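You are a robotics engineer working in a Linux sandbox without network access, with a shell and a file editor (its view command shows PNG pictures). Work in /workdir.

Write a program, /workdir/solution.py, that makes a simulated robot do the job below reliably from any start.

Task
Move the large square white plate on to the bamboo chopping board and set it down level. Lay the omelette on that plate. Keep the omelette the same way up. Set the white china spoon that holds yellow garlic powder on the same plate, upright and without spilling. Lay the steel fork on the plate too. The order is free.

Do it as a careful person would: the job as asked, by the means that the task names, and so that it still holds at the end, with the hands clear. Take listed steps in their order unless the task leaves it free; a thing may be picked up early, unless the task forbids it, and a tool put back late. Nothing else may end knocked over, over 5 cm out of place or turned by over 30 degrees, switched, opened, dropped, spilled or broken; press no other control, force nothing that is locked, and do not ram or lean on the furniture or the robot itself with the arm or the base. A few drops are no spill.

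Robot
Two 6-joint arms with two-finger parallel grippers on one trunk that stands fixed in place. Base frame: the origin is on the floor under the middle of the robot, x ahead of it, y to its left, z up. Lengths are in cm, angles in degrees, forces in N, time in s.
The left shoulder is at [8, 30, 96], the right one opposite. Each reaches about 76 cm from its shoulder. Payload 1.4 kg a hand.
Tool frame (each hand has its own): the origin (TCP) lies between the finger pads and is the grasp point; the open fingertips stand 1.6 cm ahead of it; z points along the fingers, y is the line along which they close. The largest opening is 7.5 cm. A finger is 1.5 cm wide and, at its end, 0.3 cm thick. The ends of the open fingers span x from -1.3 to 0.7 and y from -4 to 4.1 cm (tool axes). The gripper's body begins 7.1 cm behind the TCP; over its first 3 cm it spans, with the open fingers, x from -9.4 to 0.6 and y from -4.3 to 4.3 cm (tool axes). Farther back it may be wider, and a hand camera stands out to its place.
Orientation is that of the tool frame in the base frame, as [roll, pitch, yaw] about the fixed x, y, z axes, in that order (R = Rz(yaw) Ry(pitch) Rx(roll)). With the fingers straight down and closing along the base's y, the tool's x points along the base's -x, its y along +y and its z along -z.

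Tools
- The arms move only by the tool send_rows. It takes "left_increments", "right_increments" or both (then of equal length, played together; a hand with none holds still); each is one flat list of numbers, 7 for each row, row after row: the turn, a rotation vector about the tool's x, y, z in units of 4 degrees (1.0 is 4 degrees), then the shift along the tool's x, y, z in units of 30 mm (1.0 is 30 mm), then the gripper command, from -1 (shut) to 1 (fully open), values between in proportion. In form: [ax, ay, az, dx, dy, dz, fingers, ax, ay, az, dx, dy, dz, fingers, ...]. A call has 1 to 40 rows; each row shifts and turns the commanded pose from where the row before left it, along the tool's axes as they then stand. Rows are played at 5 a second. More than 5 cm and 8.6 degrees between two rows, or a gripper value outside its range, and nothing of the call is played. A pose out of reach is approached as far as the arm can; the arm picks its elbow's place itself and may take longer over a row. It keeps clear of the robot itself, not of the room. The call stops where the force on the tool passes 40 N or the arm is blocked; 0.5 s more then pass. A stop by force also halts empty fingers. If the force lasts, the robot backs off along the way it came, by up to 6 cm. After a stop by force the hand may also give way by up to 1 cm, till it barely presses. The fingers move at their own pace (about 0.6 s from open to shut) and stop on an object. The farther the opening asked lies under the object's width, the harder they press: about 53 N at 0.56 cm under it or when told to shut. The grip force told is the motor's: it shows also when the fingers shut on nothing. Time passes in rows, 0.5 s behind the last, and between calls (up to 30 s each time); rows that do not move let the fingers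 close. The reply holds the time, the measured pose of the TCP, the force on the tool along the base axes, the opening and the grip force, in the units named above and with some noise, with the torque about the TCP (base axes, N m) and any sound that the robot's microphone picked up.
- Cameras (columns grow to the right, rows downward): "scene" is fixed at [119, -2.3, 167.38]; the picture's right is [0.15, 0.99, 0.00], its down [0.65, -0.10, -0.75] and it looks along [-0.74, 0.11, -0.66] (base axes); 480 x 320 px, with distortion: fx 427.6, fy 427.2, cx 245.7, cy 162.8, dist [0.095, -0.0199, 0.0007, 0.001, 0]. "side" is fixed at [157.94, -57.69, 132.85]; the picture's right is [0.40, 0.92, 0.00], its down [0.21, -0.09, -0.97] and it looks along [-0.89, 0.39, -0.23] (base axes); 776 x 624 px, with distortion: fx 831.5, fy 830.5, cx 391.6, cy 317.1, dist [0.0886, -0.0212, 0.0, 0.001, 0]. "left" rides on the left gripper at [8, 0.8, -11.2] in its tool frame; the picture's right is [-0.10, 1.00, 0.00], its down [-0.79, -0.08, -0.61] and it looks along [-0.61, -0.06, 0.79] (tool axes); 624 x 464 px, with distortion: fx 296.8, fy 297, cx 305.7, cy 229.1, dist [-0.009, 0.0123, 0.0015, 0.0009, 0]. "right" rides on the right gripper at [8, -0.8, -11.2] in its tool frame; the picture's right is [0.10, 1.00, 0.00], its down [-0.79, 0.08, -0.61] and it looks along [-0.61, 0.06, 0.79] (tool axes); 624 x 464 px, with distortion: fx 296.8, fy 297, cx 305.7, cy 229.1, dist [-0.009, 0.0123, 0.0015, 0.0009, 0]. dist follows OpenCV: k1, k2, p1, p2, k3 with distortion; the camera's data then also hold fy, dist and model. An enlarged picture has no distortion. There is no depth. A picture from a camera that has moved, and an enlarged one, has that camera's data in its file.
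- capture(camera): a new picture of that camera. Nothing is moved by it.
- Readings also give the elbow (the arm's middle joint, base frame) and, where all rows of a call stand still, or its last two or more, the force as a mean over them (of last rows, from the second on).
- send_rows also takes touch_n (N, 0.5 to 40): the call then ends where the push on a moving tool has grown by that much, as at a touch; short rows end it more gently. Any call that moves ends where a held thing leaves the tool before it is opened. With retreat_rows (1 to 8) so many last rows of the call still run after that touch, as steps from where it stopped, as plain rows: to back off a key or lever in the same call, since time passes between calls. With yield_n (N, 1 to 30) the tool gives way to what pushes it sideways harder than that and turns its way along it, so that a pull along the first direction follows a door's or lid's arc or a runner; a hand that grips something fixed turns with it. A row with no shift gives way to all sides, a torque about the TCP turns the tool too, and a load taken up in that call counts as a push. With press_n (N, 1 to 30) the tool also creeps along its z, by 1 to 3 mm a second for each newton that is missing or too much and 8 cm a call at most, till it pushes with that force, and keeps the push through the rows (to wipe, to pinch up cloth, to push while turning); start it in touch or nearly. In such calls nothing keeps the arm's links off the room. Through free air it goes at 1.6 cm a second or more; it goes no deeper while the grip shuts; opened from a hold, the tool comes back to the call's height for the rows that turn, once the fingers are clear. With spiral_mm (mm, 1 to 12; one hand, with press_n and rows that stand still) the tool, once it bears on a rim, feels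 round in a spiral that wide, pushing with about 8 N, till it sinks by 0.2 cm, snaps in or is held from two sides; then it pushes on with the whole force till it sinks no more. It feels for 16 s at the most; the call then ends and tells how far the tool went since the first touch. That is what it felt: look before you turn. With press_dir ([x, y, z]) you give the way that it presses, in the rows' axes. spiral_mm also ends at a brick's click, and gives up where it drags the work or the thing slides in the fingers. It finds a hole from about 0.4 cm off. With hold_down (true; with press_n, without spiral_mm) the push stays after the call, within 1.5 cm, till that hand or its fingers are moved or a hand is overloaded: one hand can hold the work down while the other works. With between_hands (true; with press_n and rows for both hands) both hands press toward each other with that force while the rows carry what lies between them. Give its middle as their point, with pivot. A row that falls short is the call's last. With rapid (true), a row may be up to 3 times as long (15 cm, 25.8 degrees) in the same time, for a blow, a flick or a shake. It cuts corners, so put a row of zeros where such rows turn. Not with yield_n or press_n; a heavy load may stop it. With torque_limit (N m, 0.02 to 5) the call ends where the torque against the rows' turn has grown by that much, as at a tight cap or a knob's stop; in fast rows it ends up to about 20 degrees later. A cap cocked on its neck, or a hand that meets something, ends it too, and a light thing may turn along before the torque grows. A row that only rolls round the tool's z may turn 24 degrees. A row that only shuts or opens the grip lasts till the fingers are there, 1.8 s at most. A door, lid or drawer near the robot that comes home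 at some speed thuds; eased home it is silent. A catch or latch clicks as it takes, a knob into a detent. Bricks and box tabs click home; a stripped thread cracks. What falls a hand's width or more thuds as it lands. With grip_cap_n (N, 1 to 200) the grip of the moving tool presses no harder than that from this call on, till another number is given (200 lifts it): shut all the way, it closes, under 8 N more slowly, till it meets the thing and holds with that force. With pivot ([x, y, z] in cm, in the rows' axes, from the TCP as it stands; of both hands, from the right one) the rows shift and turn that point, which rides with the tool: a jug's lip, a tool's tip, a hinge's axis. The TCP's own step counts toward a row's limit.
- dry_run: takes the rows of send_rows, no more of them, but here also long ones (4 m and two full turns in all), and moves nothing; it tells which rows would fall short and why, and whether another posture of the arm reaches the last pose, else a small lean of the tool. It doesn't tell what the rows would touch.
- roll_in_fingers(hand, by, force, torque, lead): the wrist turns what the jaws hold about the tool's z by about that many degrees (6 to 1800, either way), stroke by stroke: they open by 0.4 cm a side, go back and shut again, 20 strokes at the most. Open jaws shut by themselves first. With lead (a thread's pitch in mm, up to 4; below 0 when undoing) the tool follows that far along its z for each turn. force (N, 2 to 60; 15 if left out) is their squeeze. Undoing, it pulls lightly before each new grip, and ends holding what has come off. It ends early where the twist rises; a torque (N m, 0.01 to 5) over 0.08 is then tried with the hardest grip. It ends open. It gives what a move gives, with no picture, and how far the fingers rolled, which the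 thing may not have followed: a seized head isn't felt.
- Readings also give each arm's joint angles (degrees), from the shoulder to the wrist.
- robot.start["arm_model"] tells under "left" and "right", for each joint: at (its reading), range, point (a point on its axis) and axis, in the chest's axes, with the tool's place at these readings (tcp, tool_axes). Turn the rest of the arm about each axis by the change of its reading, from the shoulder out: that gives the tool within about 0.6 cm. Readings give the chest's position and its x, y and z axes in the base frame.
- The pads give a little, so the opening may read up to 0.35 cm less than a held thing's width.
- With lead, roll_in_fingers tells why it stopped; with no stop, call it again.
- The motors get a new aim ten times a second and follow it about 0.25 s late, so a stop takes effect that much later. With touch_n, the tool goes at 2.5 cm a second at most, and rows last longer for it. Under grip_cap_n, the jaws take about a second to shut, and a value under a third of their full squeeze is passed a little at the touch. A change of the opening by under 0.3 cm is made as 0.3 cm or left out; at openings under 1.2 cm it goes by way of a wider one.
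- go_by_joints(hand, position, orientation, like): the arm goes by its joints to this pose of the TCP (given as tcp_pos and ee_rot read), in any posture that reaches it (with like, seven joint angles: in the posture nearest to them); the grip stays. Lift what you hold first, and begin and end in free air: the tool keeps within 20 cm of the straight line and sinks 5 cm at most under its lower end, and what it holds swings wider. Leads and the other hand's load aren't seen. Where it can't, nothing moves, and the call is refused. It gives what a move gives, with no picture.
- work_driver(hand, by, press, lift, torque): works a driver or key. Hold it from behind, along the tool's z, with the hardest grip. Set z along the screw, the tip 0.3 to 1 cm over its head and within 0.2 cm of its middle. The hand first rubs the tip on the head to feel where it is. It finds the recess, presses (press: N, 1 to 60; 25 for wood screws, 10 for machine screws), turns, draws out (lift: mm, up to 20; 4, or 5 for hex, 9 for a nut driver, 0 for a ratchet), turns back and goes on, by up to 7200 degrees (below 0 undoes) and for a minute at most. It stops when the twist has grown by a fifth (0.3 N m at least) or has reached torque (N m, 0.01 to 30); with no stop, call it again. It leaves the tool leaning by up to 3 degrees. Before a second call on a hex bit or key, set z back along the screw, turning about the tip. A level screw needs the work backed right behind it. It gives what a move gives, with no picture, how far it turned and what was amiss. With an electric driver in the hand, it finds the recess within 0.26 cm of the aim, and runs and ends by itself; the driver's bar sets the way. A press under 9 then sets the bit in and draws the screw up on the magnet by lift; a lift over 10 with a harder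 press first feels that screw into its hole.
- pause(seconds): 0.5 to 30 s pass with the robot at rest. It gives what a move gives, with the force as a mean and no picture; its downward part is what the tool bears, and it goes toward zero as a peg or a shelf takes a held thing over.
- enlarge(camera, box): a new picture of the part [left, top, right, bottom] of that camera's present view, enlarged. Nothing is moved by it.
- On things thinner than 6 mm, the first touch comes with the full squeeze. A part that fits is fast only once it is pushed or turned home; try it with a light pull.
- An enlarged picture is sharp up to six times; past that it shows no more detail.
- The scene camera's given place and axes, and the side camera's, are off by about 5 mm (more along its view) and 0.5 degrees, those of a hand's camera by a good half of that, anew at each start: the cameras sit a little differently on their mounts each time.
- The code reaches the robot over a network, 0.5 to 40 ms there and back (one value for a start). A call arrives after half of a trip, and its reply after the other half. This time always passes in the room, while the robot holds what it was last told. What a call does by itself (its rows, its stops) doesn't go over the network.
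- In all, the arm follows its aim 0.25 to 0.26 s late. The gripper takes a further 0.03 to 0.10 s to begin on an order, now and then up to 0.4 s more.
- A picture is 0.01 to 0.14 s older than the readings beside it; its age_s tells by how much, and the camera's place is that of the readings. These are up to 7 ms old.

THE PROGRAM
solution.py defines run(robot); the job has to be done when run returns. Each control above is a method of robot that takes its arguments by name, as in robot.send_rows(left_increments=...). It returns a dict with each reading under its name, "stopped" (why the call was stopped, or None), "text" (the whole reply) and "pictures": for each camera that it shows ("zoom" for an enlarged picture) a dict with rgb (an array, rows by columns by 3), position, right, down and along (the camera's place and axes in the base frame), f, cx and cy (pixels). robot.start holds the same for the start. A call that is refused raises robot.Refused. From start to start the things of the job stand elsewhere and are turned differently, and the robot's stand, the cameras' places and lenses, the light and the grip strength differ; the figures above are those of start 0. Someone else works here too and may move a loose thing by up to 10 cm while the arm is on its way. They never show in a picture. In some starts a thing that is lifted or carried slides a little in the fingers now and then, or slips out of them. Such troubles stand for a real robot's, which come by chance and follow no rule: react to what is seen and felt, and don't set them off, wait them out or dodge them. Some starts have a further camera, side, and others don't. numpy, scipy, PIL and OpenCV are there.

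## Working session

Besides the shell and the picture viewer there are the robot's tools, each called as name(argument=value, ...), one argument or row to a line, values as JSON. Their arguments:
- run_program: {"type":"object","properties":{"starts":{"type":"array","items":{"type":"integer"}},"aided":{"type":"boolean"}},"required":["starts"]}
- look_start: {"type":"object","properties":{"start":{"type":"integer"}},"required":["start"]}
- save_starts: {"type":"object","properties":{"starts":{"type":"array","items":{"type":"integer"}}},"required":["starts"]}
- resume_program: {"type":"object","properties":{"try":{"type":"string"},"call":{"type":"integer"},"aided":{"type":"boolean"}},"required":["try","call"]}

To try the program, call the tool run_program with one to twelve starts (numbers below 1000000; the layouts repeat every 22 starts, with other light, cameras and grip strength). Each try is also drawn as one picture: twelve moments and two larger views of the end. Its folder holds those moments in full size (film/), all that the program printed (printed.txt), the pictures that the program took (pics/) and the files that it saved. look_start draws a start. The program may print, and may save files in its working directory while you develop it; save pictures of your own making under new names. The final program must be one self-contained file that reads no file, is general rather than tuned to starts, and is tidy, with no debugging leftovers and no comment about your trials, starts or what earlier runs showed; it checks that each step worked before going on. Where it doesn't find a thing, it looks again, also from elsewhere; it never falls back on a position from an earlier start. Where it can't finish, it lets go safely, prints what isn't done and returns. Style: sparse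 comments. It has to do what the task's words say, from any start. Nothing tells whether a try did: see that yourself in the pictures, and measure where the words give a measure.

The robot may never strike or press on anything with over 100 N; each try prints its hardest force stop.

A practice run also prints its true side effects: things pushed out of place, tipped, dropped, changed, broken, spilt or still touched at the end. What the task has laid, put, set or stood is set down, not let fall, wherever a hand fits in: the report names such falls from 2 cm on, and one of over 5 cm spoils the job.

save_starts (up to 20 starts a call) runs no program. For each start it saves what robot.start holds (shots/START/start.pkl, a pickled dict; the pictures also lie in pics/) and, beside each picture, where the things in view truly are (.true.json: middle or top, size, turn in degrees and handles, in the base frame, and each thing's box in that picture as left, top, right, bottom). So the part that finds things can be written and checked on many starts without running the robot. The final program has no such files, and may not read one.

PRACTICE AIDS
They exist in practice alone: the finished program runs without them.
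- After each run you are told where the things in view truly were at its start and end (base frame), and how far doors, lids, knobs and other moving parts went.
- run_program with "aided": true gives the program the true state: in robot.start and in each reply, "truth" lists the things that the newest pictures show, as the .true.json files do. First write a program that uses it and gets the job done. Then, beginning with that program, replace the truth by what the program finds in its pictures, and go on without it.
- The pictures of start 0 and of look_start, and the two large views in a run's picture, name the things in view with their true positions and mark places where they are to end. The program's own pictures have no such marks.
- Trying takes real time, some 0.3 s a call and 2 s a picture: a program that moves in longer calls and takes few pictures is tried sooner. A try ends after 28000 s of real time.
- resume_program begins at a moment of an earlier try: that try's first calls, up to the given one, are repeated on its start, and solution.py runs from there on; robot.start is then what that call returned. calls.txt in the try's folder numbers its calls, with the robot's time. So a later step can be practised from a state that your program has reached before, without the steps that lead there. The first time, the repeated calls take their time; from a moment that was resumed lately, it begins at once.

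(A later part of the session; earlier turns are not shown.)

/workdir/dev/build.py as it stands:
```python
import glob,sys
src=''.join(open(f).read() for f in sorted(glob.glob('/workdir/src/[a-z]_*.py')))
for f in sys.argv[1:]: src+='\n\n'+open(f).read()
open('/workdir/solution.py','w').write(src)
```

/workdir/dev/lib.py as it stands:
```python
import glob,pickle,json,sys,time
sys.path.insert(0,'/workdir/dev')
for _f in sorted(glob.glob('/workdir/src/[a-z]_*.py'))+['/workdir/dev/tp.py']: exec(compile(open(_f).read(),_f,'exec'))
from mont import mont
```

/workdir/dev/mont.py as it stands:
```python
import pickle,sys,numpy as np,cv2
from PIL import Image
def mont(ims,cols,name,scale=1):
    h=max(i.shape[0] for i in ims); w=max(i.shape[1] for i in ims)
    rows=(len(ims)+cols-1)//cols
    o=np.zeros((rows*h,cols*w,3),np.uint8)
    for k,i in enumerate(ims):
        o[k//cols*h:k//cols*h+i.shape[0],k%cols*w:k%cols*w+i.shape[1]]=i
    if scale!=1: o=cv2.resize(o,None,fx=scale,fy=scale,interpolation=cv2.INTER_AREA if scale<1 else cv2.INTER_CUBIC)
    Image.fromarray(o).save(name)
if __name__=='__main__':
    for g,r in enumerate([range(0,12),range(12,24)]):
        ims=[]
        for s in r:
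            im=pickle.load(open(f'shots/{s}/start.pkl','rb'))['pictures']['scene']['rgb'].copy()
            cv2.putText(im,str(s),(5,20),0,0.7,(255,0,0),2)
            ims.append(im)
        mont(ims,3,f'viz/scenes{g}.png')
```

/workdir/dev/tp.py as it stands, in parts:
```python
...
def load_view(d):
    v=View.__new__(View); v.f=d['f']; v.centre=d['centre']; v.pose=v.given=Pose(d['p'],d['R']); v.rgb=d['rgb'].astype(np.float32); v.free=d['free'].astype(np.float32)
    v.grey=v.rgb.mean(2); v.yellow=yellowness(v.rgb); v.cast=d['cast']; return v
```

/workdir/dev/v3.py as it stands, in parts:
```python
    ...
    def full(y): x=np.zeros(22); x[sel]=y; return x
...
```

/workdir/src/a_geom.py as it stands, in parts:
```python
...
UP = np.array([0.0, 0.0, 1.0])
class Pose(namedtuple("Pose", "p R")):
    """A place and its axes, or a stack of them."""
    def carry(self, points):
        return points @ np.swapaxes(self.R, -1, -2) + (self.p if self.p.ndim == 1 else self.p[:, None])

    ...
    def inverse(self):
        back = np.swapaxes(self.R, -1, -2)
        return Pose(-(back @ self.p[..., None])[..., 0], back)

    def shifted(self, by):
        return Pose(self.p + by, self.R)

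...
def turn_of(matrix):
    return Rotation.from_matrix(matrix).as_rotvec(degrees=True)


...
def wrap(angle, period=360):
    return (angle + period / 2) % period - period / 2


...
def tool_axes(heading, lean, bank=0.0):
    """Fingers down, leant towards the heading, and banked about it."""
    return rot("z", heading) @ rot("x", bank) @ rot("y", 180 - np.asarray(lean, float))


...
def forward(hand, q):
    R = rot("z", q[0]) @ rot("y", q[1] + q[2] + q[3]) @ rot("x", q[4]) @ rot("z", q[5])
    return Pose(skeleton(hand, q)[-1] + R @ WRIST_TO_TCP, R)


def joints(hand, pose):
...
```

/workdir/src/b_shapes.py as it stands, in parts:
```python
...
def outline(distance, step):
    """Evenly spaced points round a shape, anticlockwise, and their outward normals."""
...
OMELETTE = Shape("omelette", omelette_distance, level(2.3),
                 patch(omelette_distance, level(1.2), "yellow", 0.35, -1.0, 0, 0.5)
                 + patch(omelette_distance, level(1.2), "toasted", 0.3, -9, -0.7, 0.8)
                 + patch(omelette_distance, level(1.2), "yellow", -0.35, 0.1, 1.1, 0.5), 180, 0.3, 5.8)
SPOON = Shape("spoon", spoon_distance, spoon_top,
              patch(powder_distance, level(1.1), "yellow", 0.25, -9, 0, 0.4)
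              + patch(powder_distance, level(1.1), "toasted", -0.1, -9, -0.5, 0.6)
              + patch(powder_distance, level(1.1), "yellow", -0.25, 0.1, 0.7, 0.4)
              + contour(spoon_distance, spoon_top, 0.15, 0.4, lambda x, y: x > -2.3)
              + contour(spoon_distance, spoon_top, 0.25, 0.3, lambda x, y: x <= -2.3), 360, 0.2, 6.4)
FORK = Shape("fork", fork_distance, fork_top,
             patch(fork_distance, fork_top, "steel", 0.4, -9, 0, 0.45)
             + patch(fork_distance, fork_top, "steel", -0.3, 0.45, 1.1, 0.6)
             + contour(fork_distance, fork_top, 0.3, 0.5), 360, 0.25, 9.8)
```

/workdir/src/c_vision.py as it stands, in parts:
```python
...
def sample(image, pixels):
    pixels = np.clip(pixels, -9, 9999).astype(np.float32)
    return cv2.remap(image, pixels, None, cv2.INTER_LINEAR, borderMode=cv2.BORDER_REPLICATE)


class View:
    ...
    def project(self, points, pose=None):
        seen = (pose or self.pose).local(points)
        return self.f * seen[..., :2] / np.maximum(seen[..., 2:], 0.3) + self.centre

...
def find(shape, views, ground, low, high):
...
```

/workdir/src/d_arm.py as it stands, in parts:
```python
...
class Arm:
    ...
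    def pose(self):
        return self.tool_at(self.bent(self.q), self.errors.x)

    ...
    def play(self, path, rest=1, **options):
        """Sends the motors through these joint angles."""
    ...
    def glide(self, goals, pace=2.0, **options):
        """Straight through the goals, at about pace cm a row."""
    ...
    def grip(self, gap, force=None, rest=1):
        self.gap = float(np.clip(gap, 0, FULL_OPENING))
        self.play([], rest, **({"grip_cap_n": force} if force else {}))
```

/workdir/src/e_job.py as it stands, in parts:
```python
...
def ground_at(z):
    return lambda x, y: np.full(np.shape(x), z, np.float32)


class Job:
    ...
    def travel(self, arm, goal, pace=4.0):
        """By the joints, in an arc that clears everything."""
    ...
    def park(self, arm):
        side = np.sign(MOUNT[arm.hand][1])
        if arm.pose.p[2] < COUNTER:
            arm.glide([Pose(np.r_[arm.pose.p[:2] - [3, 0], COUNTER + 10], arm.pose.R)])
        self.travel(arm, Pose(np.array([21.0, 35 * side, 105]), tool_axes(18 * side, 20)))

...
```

View /workdir/viz/a.png

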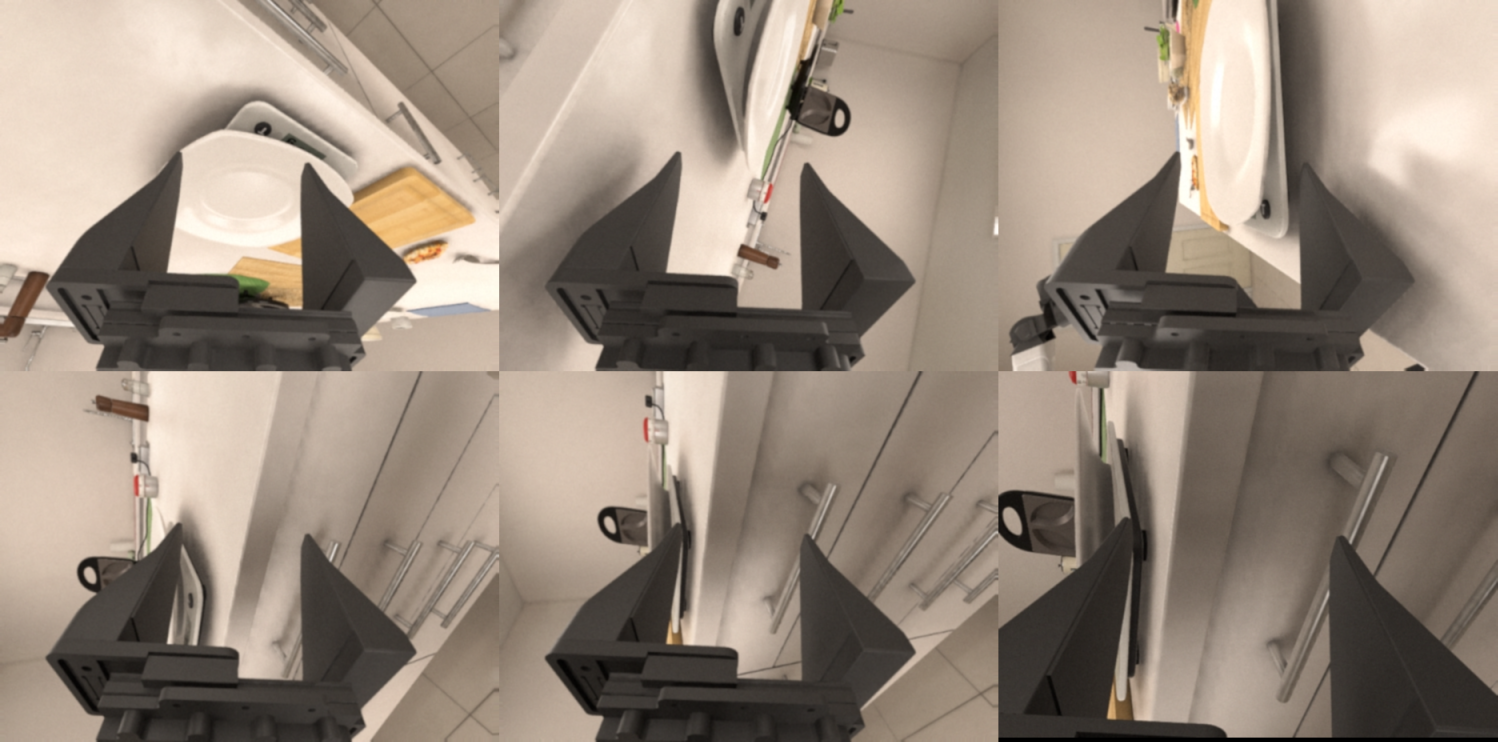

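View /workdir/viz/b.png

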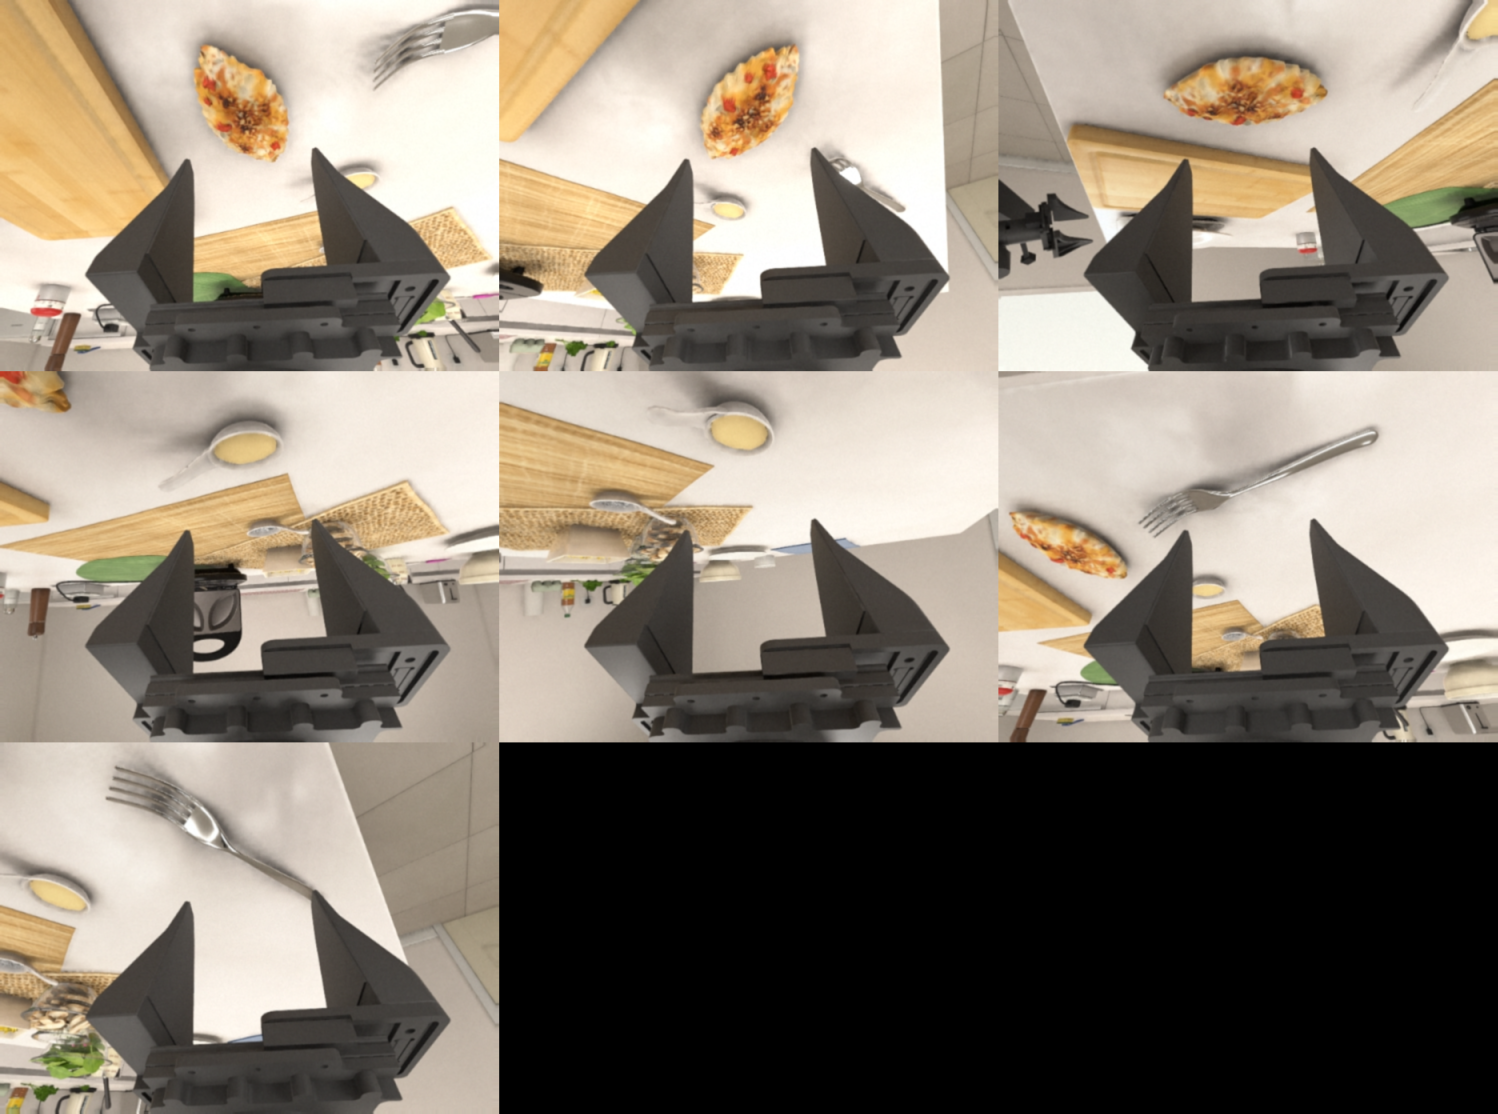

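```bash
cd /workdir; cat >> dev/tp.py <<'E'
class Logged:
    def __init__(self,robot):
        self.r=robot; self.start=robot.start; self.Refused=robot.Refused; self.log=[]; self.n=0; self.truth={}; self.note(robot.start)
    def note(self,r):
        for t in r.get('truth') or []: self.truth[t['name']]=t
    def __getattr__(self,name):
        f=getattr(self.r,name)
        def call(**k):
            r=f(**k); self.n+=1; self.note(r)
            self.log.append((name,k,{a:b for a,b in r.items() if a not in('pictures','truth')}))
            t=r.get('text','')
            if name=='send_rows' and (r.get('stopped') or 'short' in t or 'reach' in t): print('   #%d'%self.n,r.get('stopped'),'|',' '.join(l for l in t.split('\n') if not l.startswith(('left_','right_','chest','time')))[:400])
            return r
        return call
    def save(self): pickle.dump(self.log,open('calls.pkl','wb'))
E
cat > dev/exp5.py <<'E'
def run(robot):
    robot=Logged(robot)
    try: go(robot)
    finally: robot.save()
def dry(robot,a,qs):
    rows=[]; last=a.aim
    for q in qs:
        g=forward(a.hand,q); s=last.inverse()@g; rows+=list(np.r_[turn_of(s.R)/4,s.p/3,1]); last=g
    t=time.time(); r=robot.dry_run(**{a.hand+'_increments':rows}); print(time.time()-t,{k:v for k,v in r.items() if k not in ('pictures','truth')})
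def go(robot):
    job=Job(robot); a=job.arms['right']
    for b in job.arms.values(): job.park(b)
    print(a.q)
    q0=a.q
    for q1 in ([10,20,130,-30,0,0],[-7,0,146,-16,-51,-100],[-7,0,160,-30,-51,-100],[0,-10,165,-40,0,-90],[0,-10,165,-40,0,90],[0,10,150,-40,60,90],[0,10,150,-40,-60,90],[0,10,150,-40,60,-90],[0,10,150,-80,0,0]):
        print(q1,forward('right',np.array(q1,float)).p); dry(robot,a,[q0+t*(np.array(q1)-q0) for t in np.linspace(0.1,1,10)])
    # touch the counter
    a=job.arms['right']
    g=Pose(np.array([42.,-36,97]),tool_axes(0,10)); job.travel(a,g); print(a.reply['text'])
    a.grip(0.0,rest=3)
    for tn in (3,8):
        try: a.glide([g.shifted([0,0,-3])]); a.glide([g.shifted([0,0,-8])],pace=0.3,touch_n=tn)
        except Stopped as e: print('stopped',e)
        print(a.reply['text']); print('aim',a.aim.p)
        for k in range(2): a.play([],2); print(a.reading.p,a.reply['right_wrist_force'])
        a.glide([g]); print('back',a.reading.p,a.aim.p,a.q-joints('right',a.aim))
    # out of reach and back
    q=a.q.copy(); a.play([q+[0,0,0,-20,0,0]]); q=joints('right',a.aim); print(q,a.q)
    job.travel(a,Pose(np.array([42.,-36,105]),tool_axes(0,10))); p=a.aim
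    r=robot.send_rows(right_increments=[0,0,0,-1,0,0,0]*12); print(r['text'])
    r=robot.send_rows(right_increments=[0,0,0,1,0,0,0]*12); print(r['text']); print(p.p)
E
python3 dev/build.py dev/tp.py dev/exp5.py
```

```text
(no output)
```

run_program(
  starts=[0],
  aided=true,
)

```text
start 0: the program ran to its end; ended at 29 s after 27 calls; force stops 0; side effects: none; picture: runs/008_start0/film.png
truly, at the start (base frame, cm): square dinner plate middle [50.0, -12.0, 93.1], turned -90.0 degrees; chopping board top [50.7, 10.5, 91.7], turned 0.0 degrees; omelette middle [46.5, 33.0, 91.0]; china garlic spoon middle [57.9, 30.4, 91.4], turned 100.0 degrees; fork middle [35.4, 42.6, 91.1], turned 83.0 degrees; bamboo chopping board middle [49.0, 13.0, 90.9], turned 0.0 degrees; kitchen scale tare button middle [39.4, -17.5, 91.9], slid to -0.0 (shut 0.0, open 0.2); kitchen scale middle [48.0, -12.0, 90.9], turned -90.0 degrees
truly, at the end (base frame, cm): square dinner plate middle [50.0, -12.0, 93.1], turned -90.0 degrees; chopping board top [50.7, 10.5, 91.7], turned 0.0 degrees; omelette middle [46.5, 33.0, 91.0]; china garlic spoon middle [57.9, 30.4, 91.4], turned 100.0 degrees; fork middle [35.4, 42.6, 91.1], turned 83.0 degrees; kitchen scale tare button middle [39.4, -17.5, 91.9], slid to -0.0 (shut 0.0, open 0.2); bamboo chopping board middle [49.0, 13.0, 90.9], turned 0.0 degrees; kitchen scale middle [48.0, -12.0, 90.9], turned -90.0 degrees
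truly, parts that move: kitchen scale tare button slides from 0 (shut) to 2 (open) mm: -0 at the start, -0 to -0 on the way, -0 at the end; top right island drawer slides from 0 (shut) to 475 (open) mm: 0 at the start, 0 to 0 on the way, 0 at the end; second right island drawer slides from 0 (shut) to 475 (open) mm: 0 at the start, 0 to 0 on the way, 0 at the end
.38 -1.65 -8.95]
   #25 None | right hand out of reach, approached as far as the arm can: row 5 (row 5: joint 4 at its end (1 is at the shoulder); short by 0.6 cm and 1.0 degrees) right joints allow a turn about the tool's z of: [130.0, -110.0]
   #26 None | right hand out of reach, approached as far as the arm can: row 1 (row 1: joint 4 at its end (1 is at the shoulder); short by 2.7 cm and 0.0 degrees) right joints allow a turn about the tool's z of: [130.0, -110.0]
time: 25.8
left_tcp_pos: [21.35, 35.12, 105.27]
left_ee_rot: [179.5, 19.8, -161.7]
left_wrist_force: [1.0, -0.7, -0.5]
left_ft_torque: [0.01, 0.02, -0.02]
left_opening: 7.5
left_grasp_force: 0.1
left_joint angles: [-17.9, -29.1, 0.0, 108.7, 80.6, 90.7, 0.4]
left_elbow: [-4.31, 26.69, 119.12]
right_tcp_pos: [43.01, -36.19, 104.69]
right_ee_rot: [-179.8, 11.1, 179.9]
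right_wrist_force: [-4.7, 0.6, -2.5]
right_ft_torque: [0.01, 0.03, 0.01]
right_opening: 3.8
right_grasp_force: 0.1
right_joint angles: [-9.1, 26.7, 0.0, 54.9, 87.5, 88.5, -8.9]
right_elbow: [19.7, -32.21, 119.6]
right hand out of reach, approached as far as the arm can: row 1 (row 1: joint 4 at its end (1 is at the shoulder); short by 2.7 cm and 0.0 degrees)
right joints allow a turn about the tool's z of: [130.0, -110.0]
chest position: [0.02, 0.0, 95.98]
chest axes: [[1.0, 0.0, 0.0], [0.0, 1.0, 0.0], [0.0, 0.0, 1.0]]
   #27 None | right hand out of reach, approached as far as the arm can: row 11 (row 11: the arm would meet the robot's body; short by 1.5 cm and 0.0 degrees) right joints allow a turn about the tool's z of: [110.0, 0.0]
time: 28.5
left_tcp_pos: [21.35, 35.12, 105.27]
left_ee_rot: [179.5, 19.8, -161.7]
left_wrist_force: [-0.2, -0.6, 0.1]
left_ft_torque: [-0.01, 0.01, -0.02]
left_opening: 7.5
left_grasp_force: 0.1
left_joint angles: [-17.9, -29.1, 0.0, 108.7, 80.6, 90.7, 0.4]
left_elbow: [-4.31, 26.69, 119.12]
right_tcp_pos: [12.04, -36.4, 98.89]
right_ee_rot: [-179.1, 11.0, 179.9]
right_wrist_force: [2.6, 1.8, 1.9]
right_ft_torque: [-0.05, -0.02, -0.06]
right_opening: 3.8
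right_grasp_force: 0.1
right_joint angles: [-40.5, -42.1, 0.0, 127.9, 85.2, 83.6, -39.8]
right_elbow: [-5.87, -19.8, 115.6]
right hand out of reach, approached as far as the arm can: row 11 (row 11: the arm would meet the robot's body; short by 1.5 cm and 0.0 degrees)
right joints allow a turn about the tool's z of: [110.0, 0.0]
chest position: [0.02, 0.0, 95.98]
chest axes: [[1.0, 0.0, 0.0], [0.0, 1.0, 0.0], [0.0, 0.0, 1.0]]
[ 42.24 -35.99 105.13]
```

```bash
cd /workdir; grep -v -E '^(left_|chest|right_elbow|right_ft|right_opening|right_grasp)' runs/008_start0/printed.txt | cut -c1-900 | head -80
```

```text
[-18.02 -28.95 108.74  80.51   0.29  -0.3 ]
[10, 20, 130, -30, 0, 0] [ 52.36 -21.83  86.77]
0.1782987117767334 {'stopped': None, 'text': 'every row is in reach', 'every row is in reach': ''}
[-7, 0, 146, -16, -51, -100] [ 44.39 -24.45  92.39]
0.15825772285461426 {'stopped': None, 'text': 'every row is in reach', 'every row is in reach': ''}
[-7, 0, 160, -30, -51, -100] [ 39.76 -23.88  88.37]
0.16066455841064453 {'stopped': None, 'text': 'every row is in reach', 'every row is in reach': ''}
[0, -10, 165, -40, 0, -90] [ 40.97 -34.4   92.18]
0.16684198379516602 {'stopped': None, 'text': 'every row is in reach', 'every row is in reach': ''}
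[0, -10, 165, -40, 0, 90] [ 40.97 -25.6   92.18]
0.1847245693206787 {'stopped': None, 'text': 'every row is in reach', 'every row is in reach': ''}
[0, 10, 150, -40, 60, 90] [ 43.5  -42.19  91.27]
0.24967527389526367 {'stopped': None, 'text': 'every row is in reach', 'every row is in reach': ''}
[0, 10, 150, -40, -60, 90] [ 36.9  -13.41  95.08]
0.21955180168151855 {'stopped': None, 'text': 'every row is in reach', 'every row is in reach': ''}
[0, 10, 150, -40, 60, -90] [ 36.9  -46.59  95.08]
0.2558743953704834 {'stopped': None, 'text': 'every row is in reach', 'every row is in reach': ''}
[0, 10, 150, -80, 0, 0] [ 51.02 -30.   100.87]
0.29515671730041504 {'stopped': None, 'text': 'every row is in reach', 'every row is in reach': ''}
time: 7.0
right_tcp_pos: [42.27, -36.02, 97.21]
right_ee_rot: [-179.8, 10.3, 179.9]
right_wrist_force: [-4.7, -0.5, -1.7]
right_joint angles: [-9.0, 21.3, 0.0, 80.1, 68.4, 88.6, -8.7]
right joints allow a turn about the tool's z of: [130.0, -110.0]
   #15 stopped in row 4 (right hand): the force on the tool changed by as much as was asked; the commanded pose now lies on the row's line, as far along as the tool got | right joints allow a turn about the tool's z of: [130.0, -110.0] stopped in row 4 (right hand): the force on the tool changed by as much as was asked; the commanded pose now lies on the row's line, as far along as the tool got
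stopped stopped in row 4 (right hand): the force on the tool changed by as much as was asked; the commanded pose now lies on the row's line, as far along as the tool got
time: 11.1
right_tcp_pos: [42.18, -36.22, 93.71]
right_ee_rot: [-179.8, 10.0, 179.9]
right_wrist_force: [-6.8, 1.2, -3.2]
right_joint angles: [-9.3, 21.6, 0.0, 87.6, 60.8, 88.6, -9.1]
right joints allow a turn about the tool's z of: [130.0, -110.0]
stopped in row 4 (right hand): the force on the tool changed by as much as was asked; the commanded pose now lies on the row's line, as far along as the tool got
aim [ 42.18 -36.22  93.71]
[ 42.19 -36.21  93.72] [-2.6, 1.2, -1.2]
[ 42.19 -36.21  93.73] [-2.3, 0.7, -1.6]
back [ 42.3  -36.05  97.33] [ 42.25 -35.89  97.56] [-0.1   0.51 -0.17  0.02  0.22 -0.2 ]
   #20 stopped in row 13 (right hand): the force on the tool changed by as much as was asked; the commanded pose now lies on the row's line, as far along as the tool got | right joints allow a turn about the tool's z of: [130.0, -110.0] stopped in row 13 (right hand): the force on the tool changed by as much as was asked; the commanded pose now lies on the row's line, as far along as the tool got
stopped stopped in row 13 (right hand): the force on the tool changed by as much as was asked; the commanded pose now lies on the row's line, as far along as the tool got
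time: 18.4
right_tcp_pos: [42.12, -36.19, 91.59]
right_ee_rot: [-179.7, 9.9, -179.9]
right_wrist_force: [-1.0, 0.8, -0.1]
right_joint angles: [-9.2, 22.2, 0.0, 91.6, 56.3, 88.7, -9.2]
right joints allow a turn about the tool's z of: [130.0, -110.0]
stopped in row 13 (right hand): the force on the tool changed by as much as was asked; the commanded pose now lies on the row's line, as far along as the tool got
aim [ 42.12 -36.19  91.59]
[ 42.09 -36.22  91.59] [-5.3, 0.9, -0.8]
[ 42.09 -36.22  91.59] [-4.9, 1.1, -1.6]
back [ 42.08 -35.98  96.77] [ 42.24 -35.88  97.62] [-0.19  0.98  0.59 -0.17 -0.08 -0.26]
[-9.04 21.94 80.23 48.76 -1.54 -8.93] [-9.23 21.79 79.9  49.38 -1.65 -8.95]
   #25 None | right hand out of reach, approached as far as the arm can: row 5 (row 5: joint 4 at its end (1 is at the shoulder); short by 0.6 cm and 1.0 degrees) right joints allow a turn about the tool's z of: [130.0, -110.0]
   #26 None | right hand out of reach, approached as far as the arm can: row 1 (row 1: joint 4 at its end (1 is at the shoulder); short by 2.7 cm and 0.0 degrees) right joints allow a turn about the tool's z of: [130.0, -110.0]
time: 25.8
right_tcp_pos: [43.01, -36.19, 104.69]
right_ee_rot: [-179.8, 11.1, 179.9]
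right_wrist_force: [-4.7, 0.6, -2.5]
right_joint angles: [-9.1, 26.7, 0.0, 54.9, 87.5, 88.5, -8.9]
right hand out of reach, approached as far as the arm can: row 1 (row 1: joint 4 at its end (1 is at the shoulder); short by 2.7 cm and 0.0 degrees)
right joints allow a turn about the tool's z of: [130.0, -110.0]
   #27 None | right hand out of reach, approached as far as the arm can: row 11 (row 11: the arm would meet the robot's body; short by 1.5 cm and 0.0 degrees) right joints allow a turn about the tool's z of: [110.0, 0.0]
time: 28.5
right_tcp_pos: [12.04, -36.4, 98.89]
right_ee_rot: [-179.1, 11.0, 179.9]
right_wrist_force: [2.6, 1.8, 1.9]
right_joint angles: [-40.5, -42.1, 0.0, 127.9, 85.2, 83.6, -39.8]
right hand out of reach, approached as far as the arm can: row 11 (row 11: the arm would meet the robot's body; short by 1.5 cm and 0.0 degrees)
right joints allow a turn about the tool's z of: [110.0, 0.0]
[ 42.24 -35.99 105.13]
```

```bash
cd /workdir; cat > dev/v13.py <<'E'
from lib import *
L=pickle.load(open('runs/007_start4/log.pkl','rb'))
T={k:Pose(*v) for k,v in L['T'].items()}
ims=[]
for k in (1,2,4,5):
    d=L['plate'][k]; v=load_view(d)
    # upright pinhole re-projection towards the plate
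    c=T['plate'].p+[0,0,1]; fw=c-v.pose.p; fw[2]=0; D=np.linalg.norm(fw); fw/=D; rt=np.cross(fw,UP)
    s,z=np.meshgrid(np.arange(-18,18,0.025),np.arange(96,89,-0.025))
    P=c*[1,1,0]+s[...,None]*rt+z[...,None]*UP
    im=sample(v.rgb,v.project(P)); im=np.clip((im-60)*1.3,0,255).astype(np.uint8).copy()
    for zz in range(90,96): cv2.line(im,(0,int((96-zz)*40)),(30,int((96-zz)*40)),(255,0,0),1)
    for ss in range(-18,18,2): cv2.line(im,(int((ss+18)*40),270),(int((ss+18)*40),280),(255,0,0),1)
    ims.append(im); print(k,v.pose.p,D,np.degrees(np.arctan2(fw[1],fw[0])))
mont(ims,1,'viz/a.png')
E
python3 dev/v13.py
```

```text
1 [ 30.38 -26.55  98.54] 31.295230647535007 39.01100227173087
2 [ 46.18 -31.68 100.27] 26.25476606246954 71.07357037136617
4 [ 21.66 -28.29  93.6 ] 39.37815176210294 32.98680288449617
5 [ 21.66 -28.29  93.6 ] 39.37815176210294 32.98680288449617
```

View /workdir/viz/a.png

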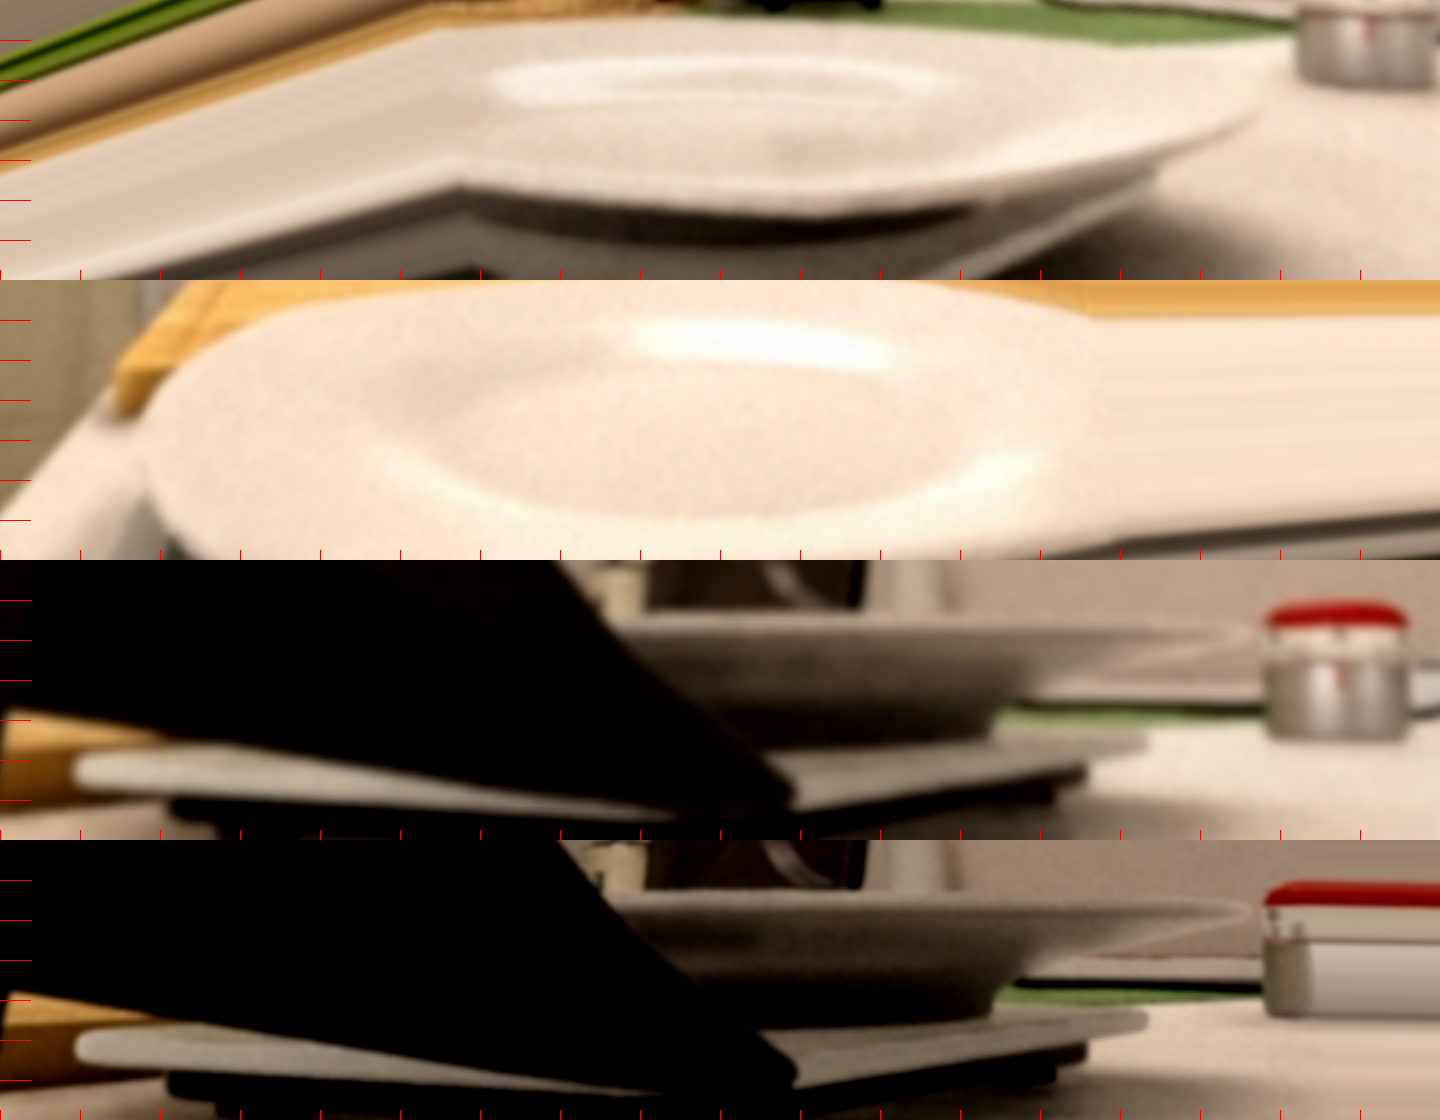

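```bash
cd /workdir; python3 - <<'E'
import json,glob
for f in glob.glob('shots/0/pics/*scene.true.json'):
    d=json.load(open(f))
    for t in (d if isinstance(d,list) else d.get('things',d)): print(t)
E
cat > dev/v13.py <<'E'
from lib import *
L=pickle.load(open('runs/007_start4/log.pkl','rb'))
T={k:Pose(*v) for k,v in L['T'].items()}
d=L['plate'][5]; v=load_view(d)
c=T['plate'].p+[-0.8,0.2,1]; fw=c-v.pose.p; fw[2]=0; D=np.linalg.norm(fw); fw/=D; rt=np.cross(fw,UP)
s,z=np.meshgrid(np.arange(2,15,0.01),np.arange(95.3,91,-0.01))
P=c*[1,1,0]+s[...,None]*rt+z[...,None]*UP
im=sample(v.rgb,v.project(P)); im=np.clip((im-60)*2.0,0,255).astype(np.uint8).copy()
for zz in np.arange(91.8,95,0.5): cv2.line(im,(0,int((95.3-zz)*100)),(1300,int((95.3-zz)*100)),(255,0,0),1)
for ss in range(2,15): cv2.line(im,(int((ss-2)*100),0),(int((ss-2)*100),430),(0,0,255),1); cv2.putText(im,str(ss),(int((ss-2)*100)+3,420),0,0.6,(255,255,0),1)
mont([im],1,'viz/a.png')
E
python3 dev/v13.py
```

```text
{'name': 'square dinner plate', 'centre': [50.0, -12.0, 93.1], 'size': [24.8, 24.8, 2.6], 'yaw': -90.0, 'tilt': 0, 'foot_top_z': [91.8, 94.4], 'box': [107, 178, 218, 261]}
{'name': 'chopping board', 'top': [50.7, 10.5, 91.7], 'size': [14.0, 12.0], 'yaw': 0.0}
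{'name': 'omelette', 'centre': [46.5, 33.0, 91.0], 'corners': [[51.4, 35.0, 91.4], [46.5, 36.1, 90.9], [41.6, 30.9, 90.4], [46.7, 29.9, 91.0]], 'top_z': 92.3, 'box': [329, 179, 363, 208]}
{'name': 'china garlic spoon', 'centre': [57.9, 30.4, 91.4], 'size': [9.0, 4.1, 2.9], 'yaw': 100.0, 'tilt': 0, 'foot_top_z': [90.0, 92.9], 'box': [334, 220, 369, 235]}
{'name': 'fork', 'centre': [35.4, 42.6, 91.1], 'size': [19.5, 2.5, 2.2], 'yaw': 83.0, 'tilt': 0, 'foot_top_z': [90.0, 92.2], 'handles': [[35.1, 39.9, 90.7]], 'box': [330, 155, 405, 166]}
{'name': 'bamboo chopping board', 'centre': [49.0, 13.0, 90.9], 'size': [29.8, 21.2, 1.8], 'yaw': 0.0, 'tilt': 0, 'foot_top_z': [90.0, 91.7], 'box': [220, 164, 329, 268]}
{'name': 'kitchen scale tare button', 'centre': [39.4, -17.5, 91.9], 'handles': [[39.4, -17.5, 92.1]], 'moves': 'slides', 'axis': [0.0, 0.0, -1.0], 'now': -0.0, 'shut_open': [0.0, 0.2]}
{'name': 'kitchen scale', 'centre': [48.0, -12.0, 90.9], 'size': [17.0, 22.0, 1.8], 'yaw': -90.0, 'tilt': 0, 'foot_top_z': [90.0, 91.8]}
```

View /workdir/viz/a.png

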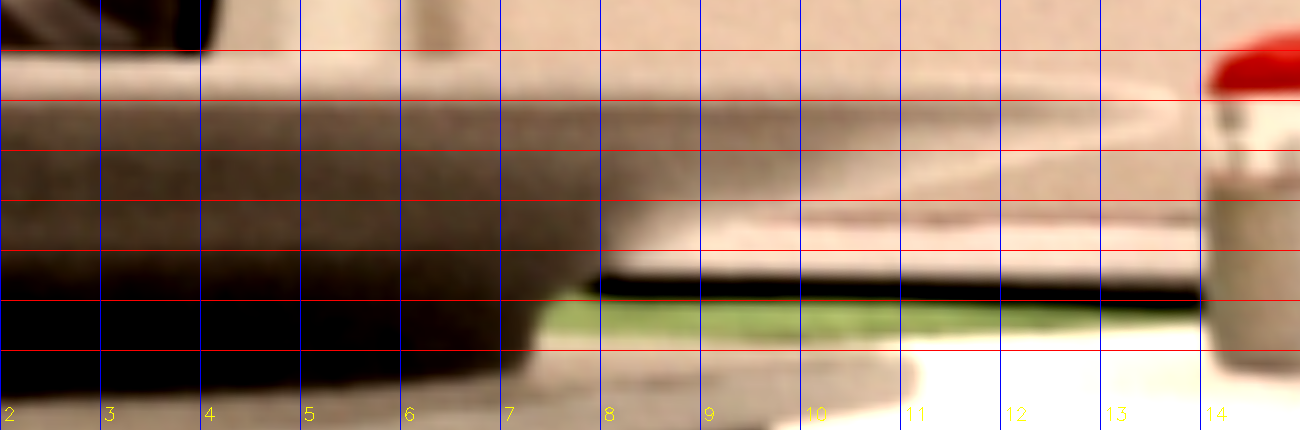

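```bash
cd /workdir; cat > dev/v14.py <<'E'
from lib import *
L=pickle.load(open('runs/007_start4/log.pkl','rb'))
T={k:Pose(*v) for k,v in L['T'].items()}
S={'omelette':OMELETTE,'spoon':SPOON,'fork':FORK}
ims=[]
for n,s in S.items():
    vs=[load_view(d) for d in L[n]]
    for group in [[v] for v in vs]+[vs,[load_view(L['scene_things'])]]:
        t=time.time(); p,sc=find(s,group,ground_at(90),T[n].p[:2]-8,T[n].p[:2]+8); e=T[n].inverse()@p
        print(n,len(group),e.p,round(float(wrap(e.yaw,s.period)),1),round(sc,2),round(time.time()-t,1))
        if len(group)==1:
            v=group[0]; o=outline(s.distance,0.15)[0]; z=np.array([s.top(*a) for a in o]) if n!='omelette' else np.full(len(o),1.2)
            px=v.project(p.carry(np.c_[o,z])); c=px.mean(0); r=max(np.ptp(px,axis=0).max()*0.65,20)
            k=400/(2*r); M=np.array([[k,0,200-k*c[0]],[0,k,200-k*c[1]]]); im=cv2.warpAffine(v.rgb,M,(400,400),flags=cv2.INTER_CUBIC).clip(0,255).astype(np.uint8)
            for a in (px-c)*k+200: cv2.circle(im,tuple(int(round(b)) for b in a),1,(255,0,255),-1)
            ims.append(im)
mont(ims,4,'viz/a.png')
E
python3 dev/v14.py
```

```text
omelette 1 [ 0.02 -0.13  0.  ] -0.8 0.8 0.2
omelette 1 [ 0.2  -0.01  0.  ] 2.1 0.82 0.2
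omelette 1 [-0.07 -0.03  0.  ] 2.1 0.71 0.2
omelette 3 [ 0.04 -0.07  0.  ] 2.1 0.78 0.2
omelette 1 [-0.11 -0.59  0.  ] 4.0 0.53 0.2
spoon 1 [-0.1   0.03  0.  ] 5.5 0.8 0.6
spoon 1 [-0.26 -0.27  0.  ] 5.5 0.78 0.6
spoon 2 [-0.18 -0.32  0.  ] 5.5 0.74 0.8
spoon 1 [-0.24 -0.11  0.  ] -0.5 0.79 0.6
fork 1 [0.07 0.16 0.  ] 1.0 0.6 0.9
fork 1 [0.07 0.16 0.  ] 1.7 0.54 0.9
fork 2 [-0.11  0.06  0.  ] 1.0 0.62 1.2
fork 1 [-0.2  -0.07  0.  ] -1.3 0.81 0.9
```

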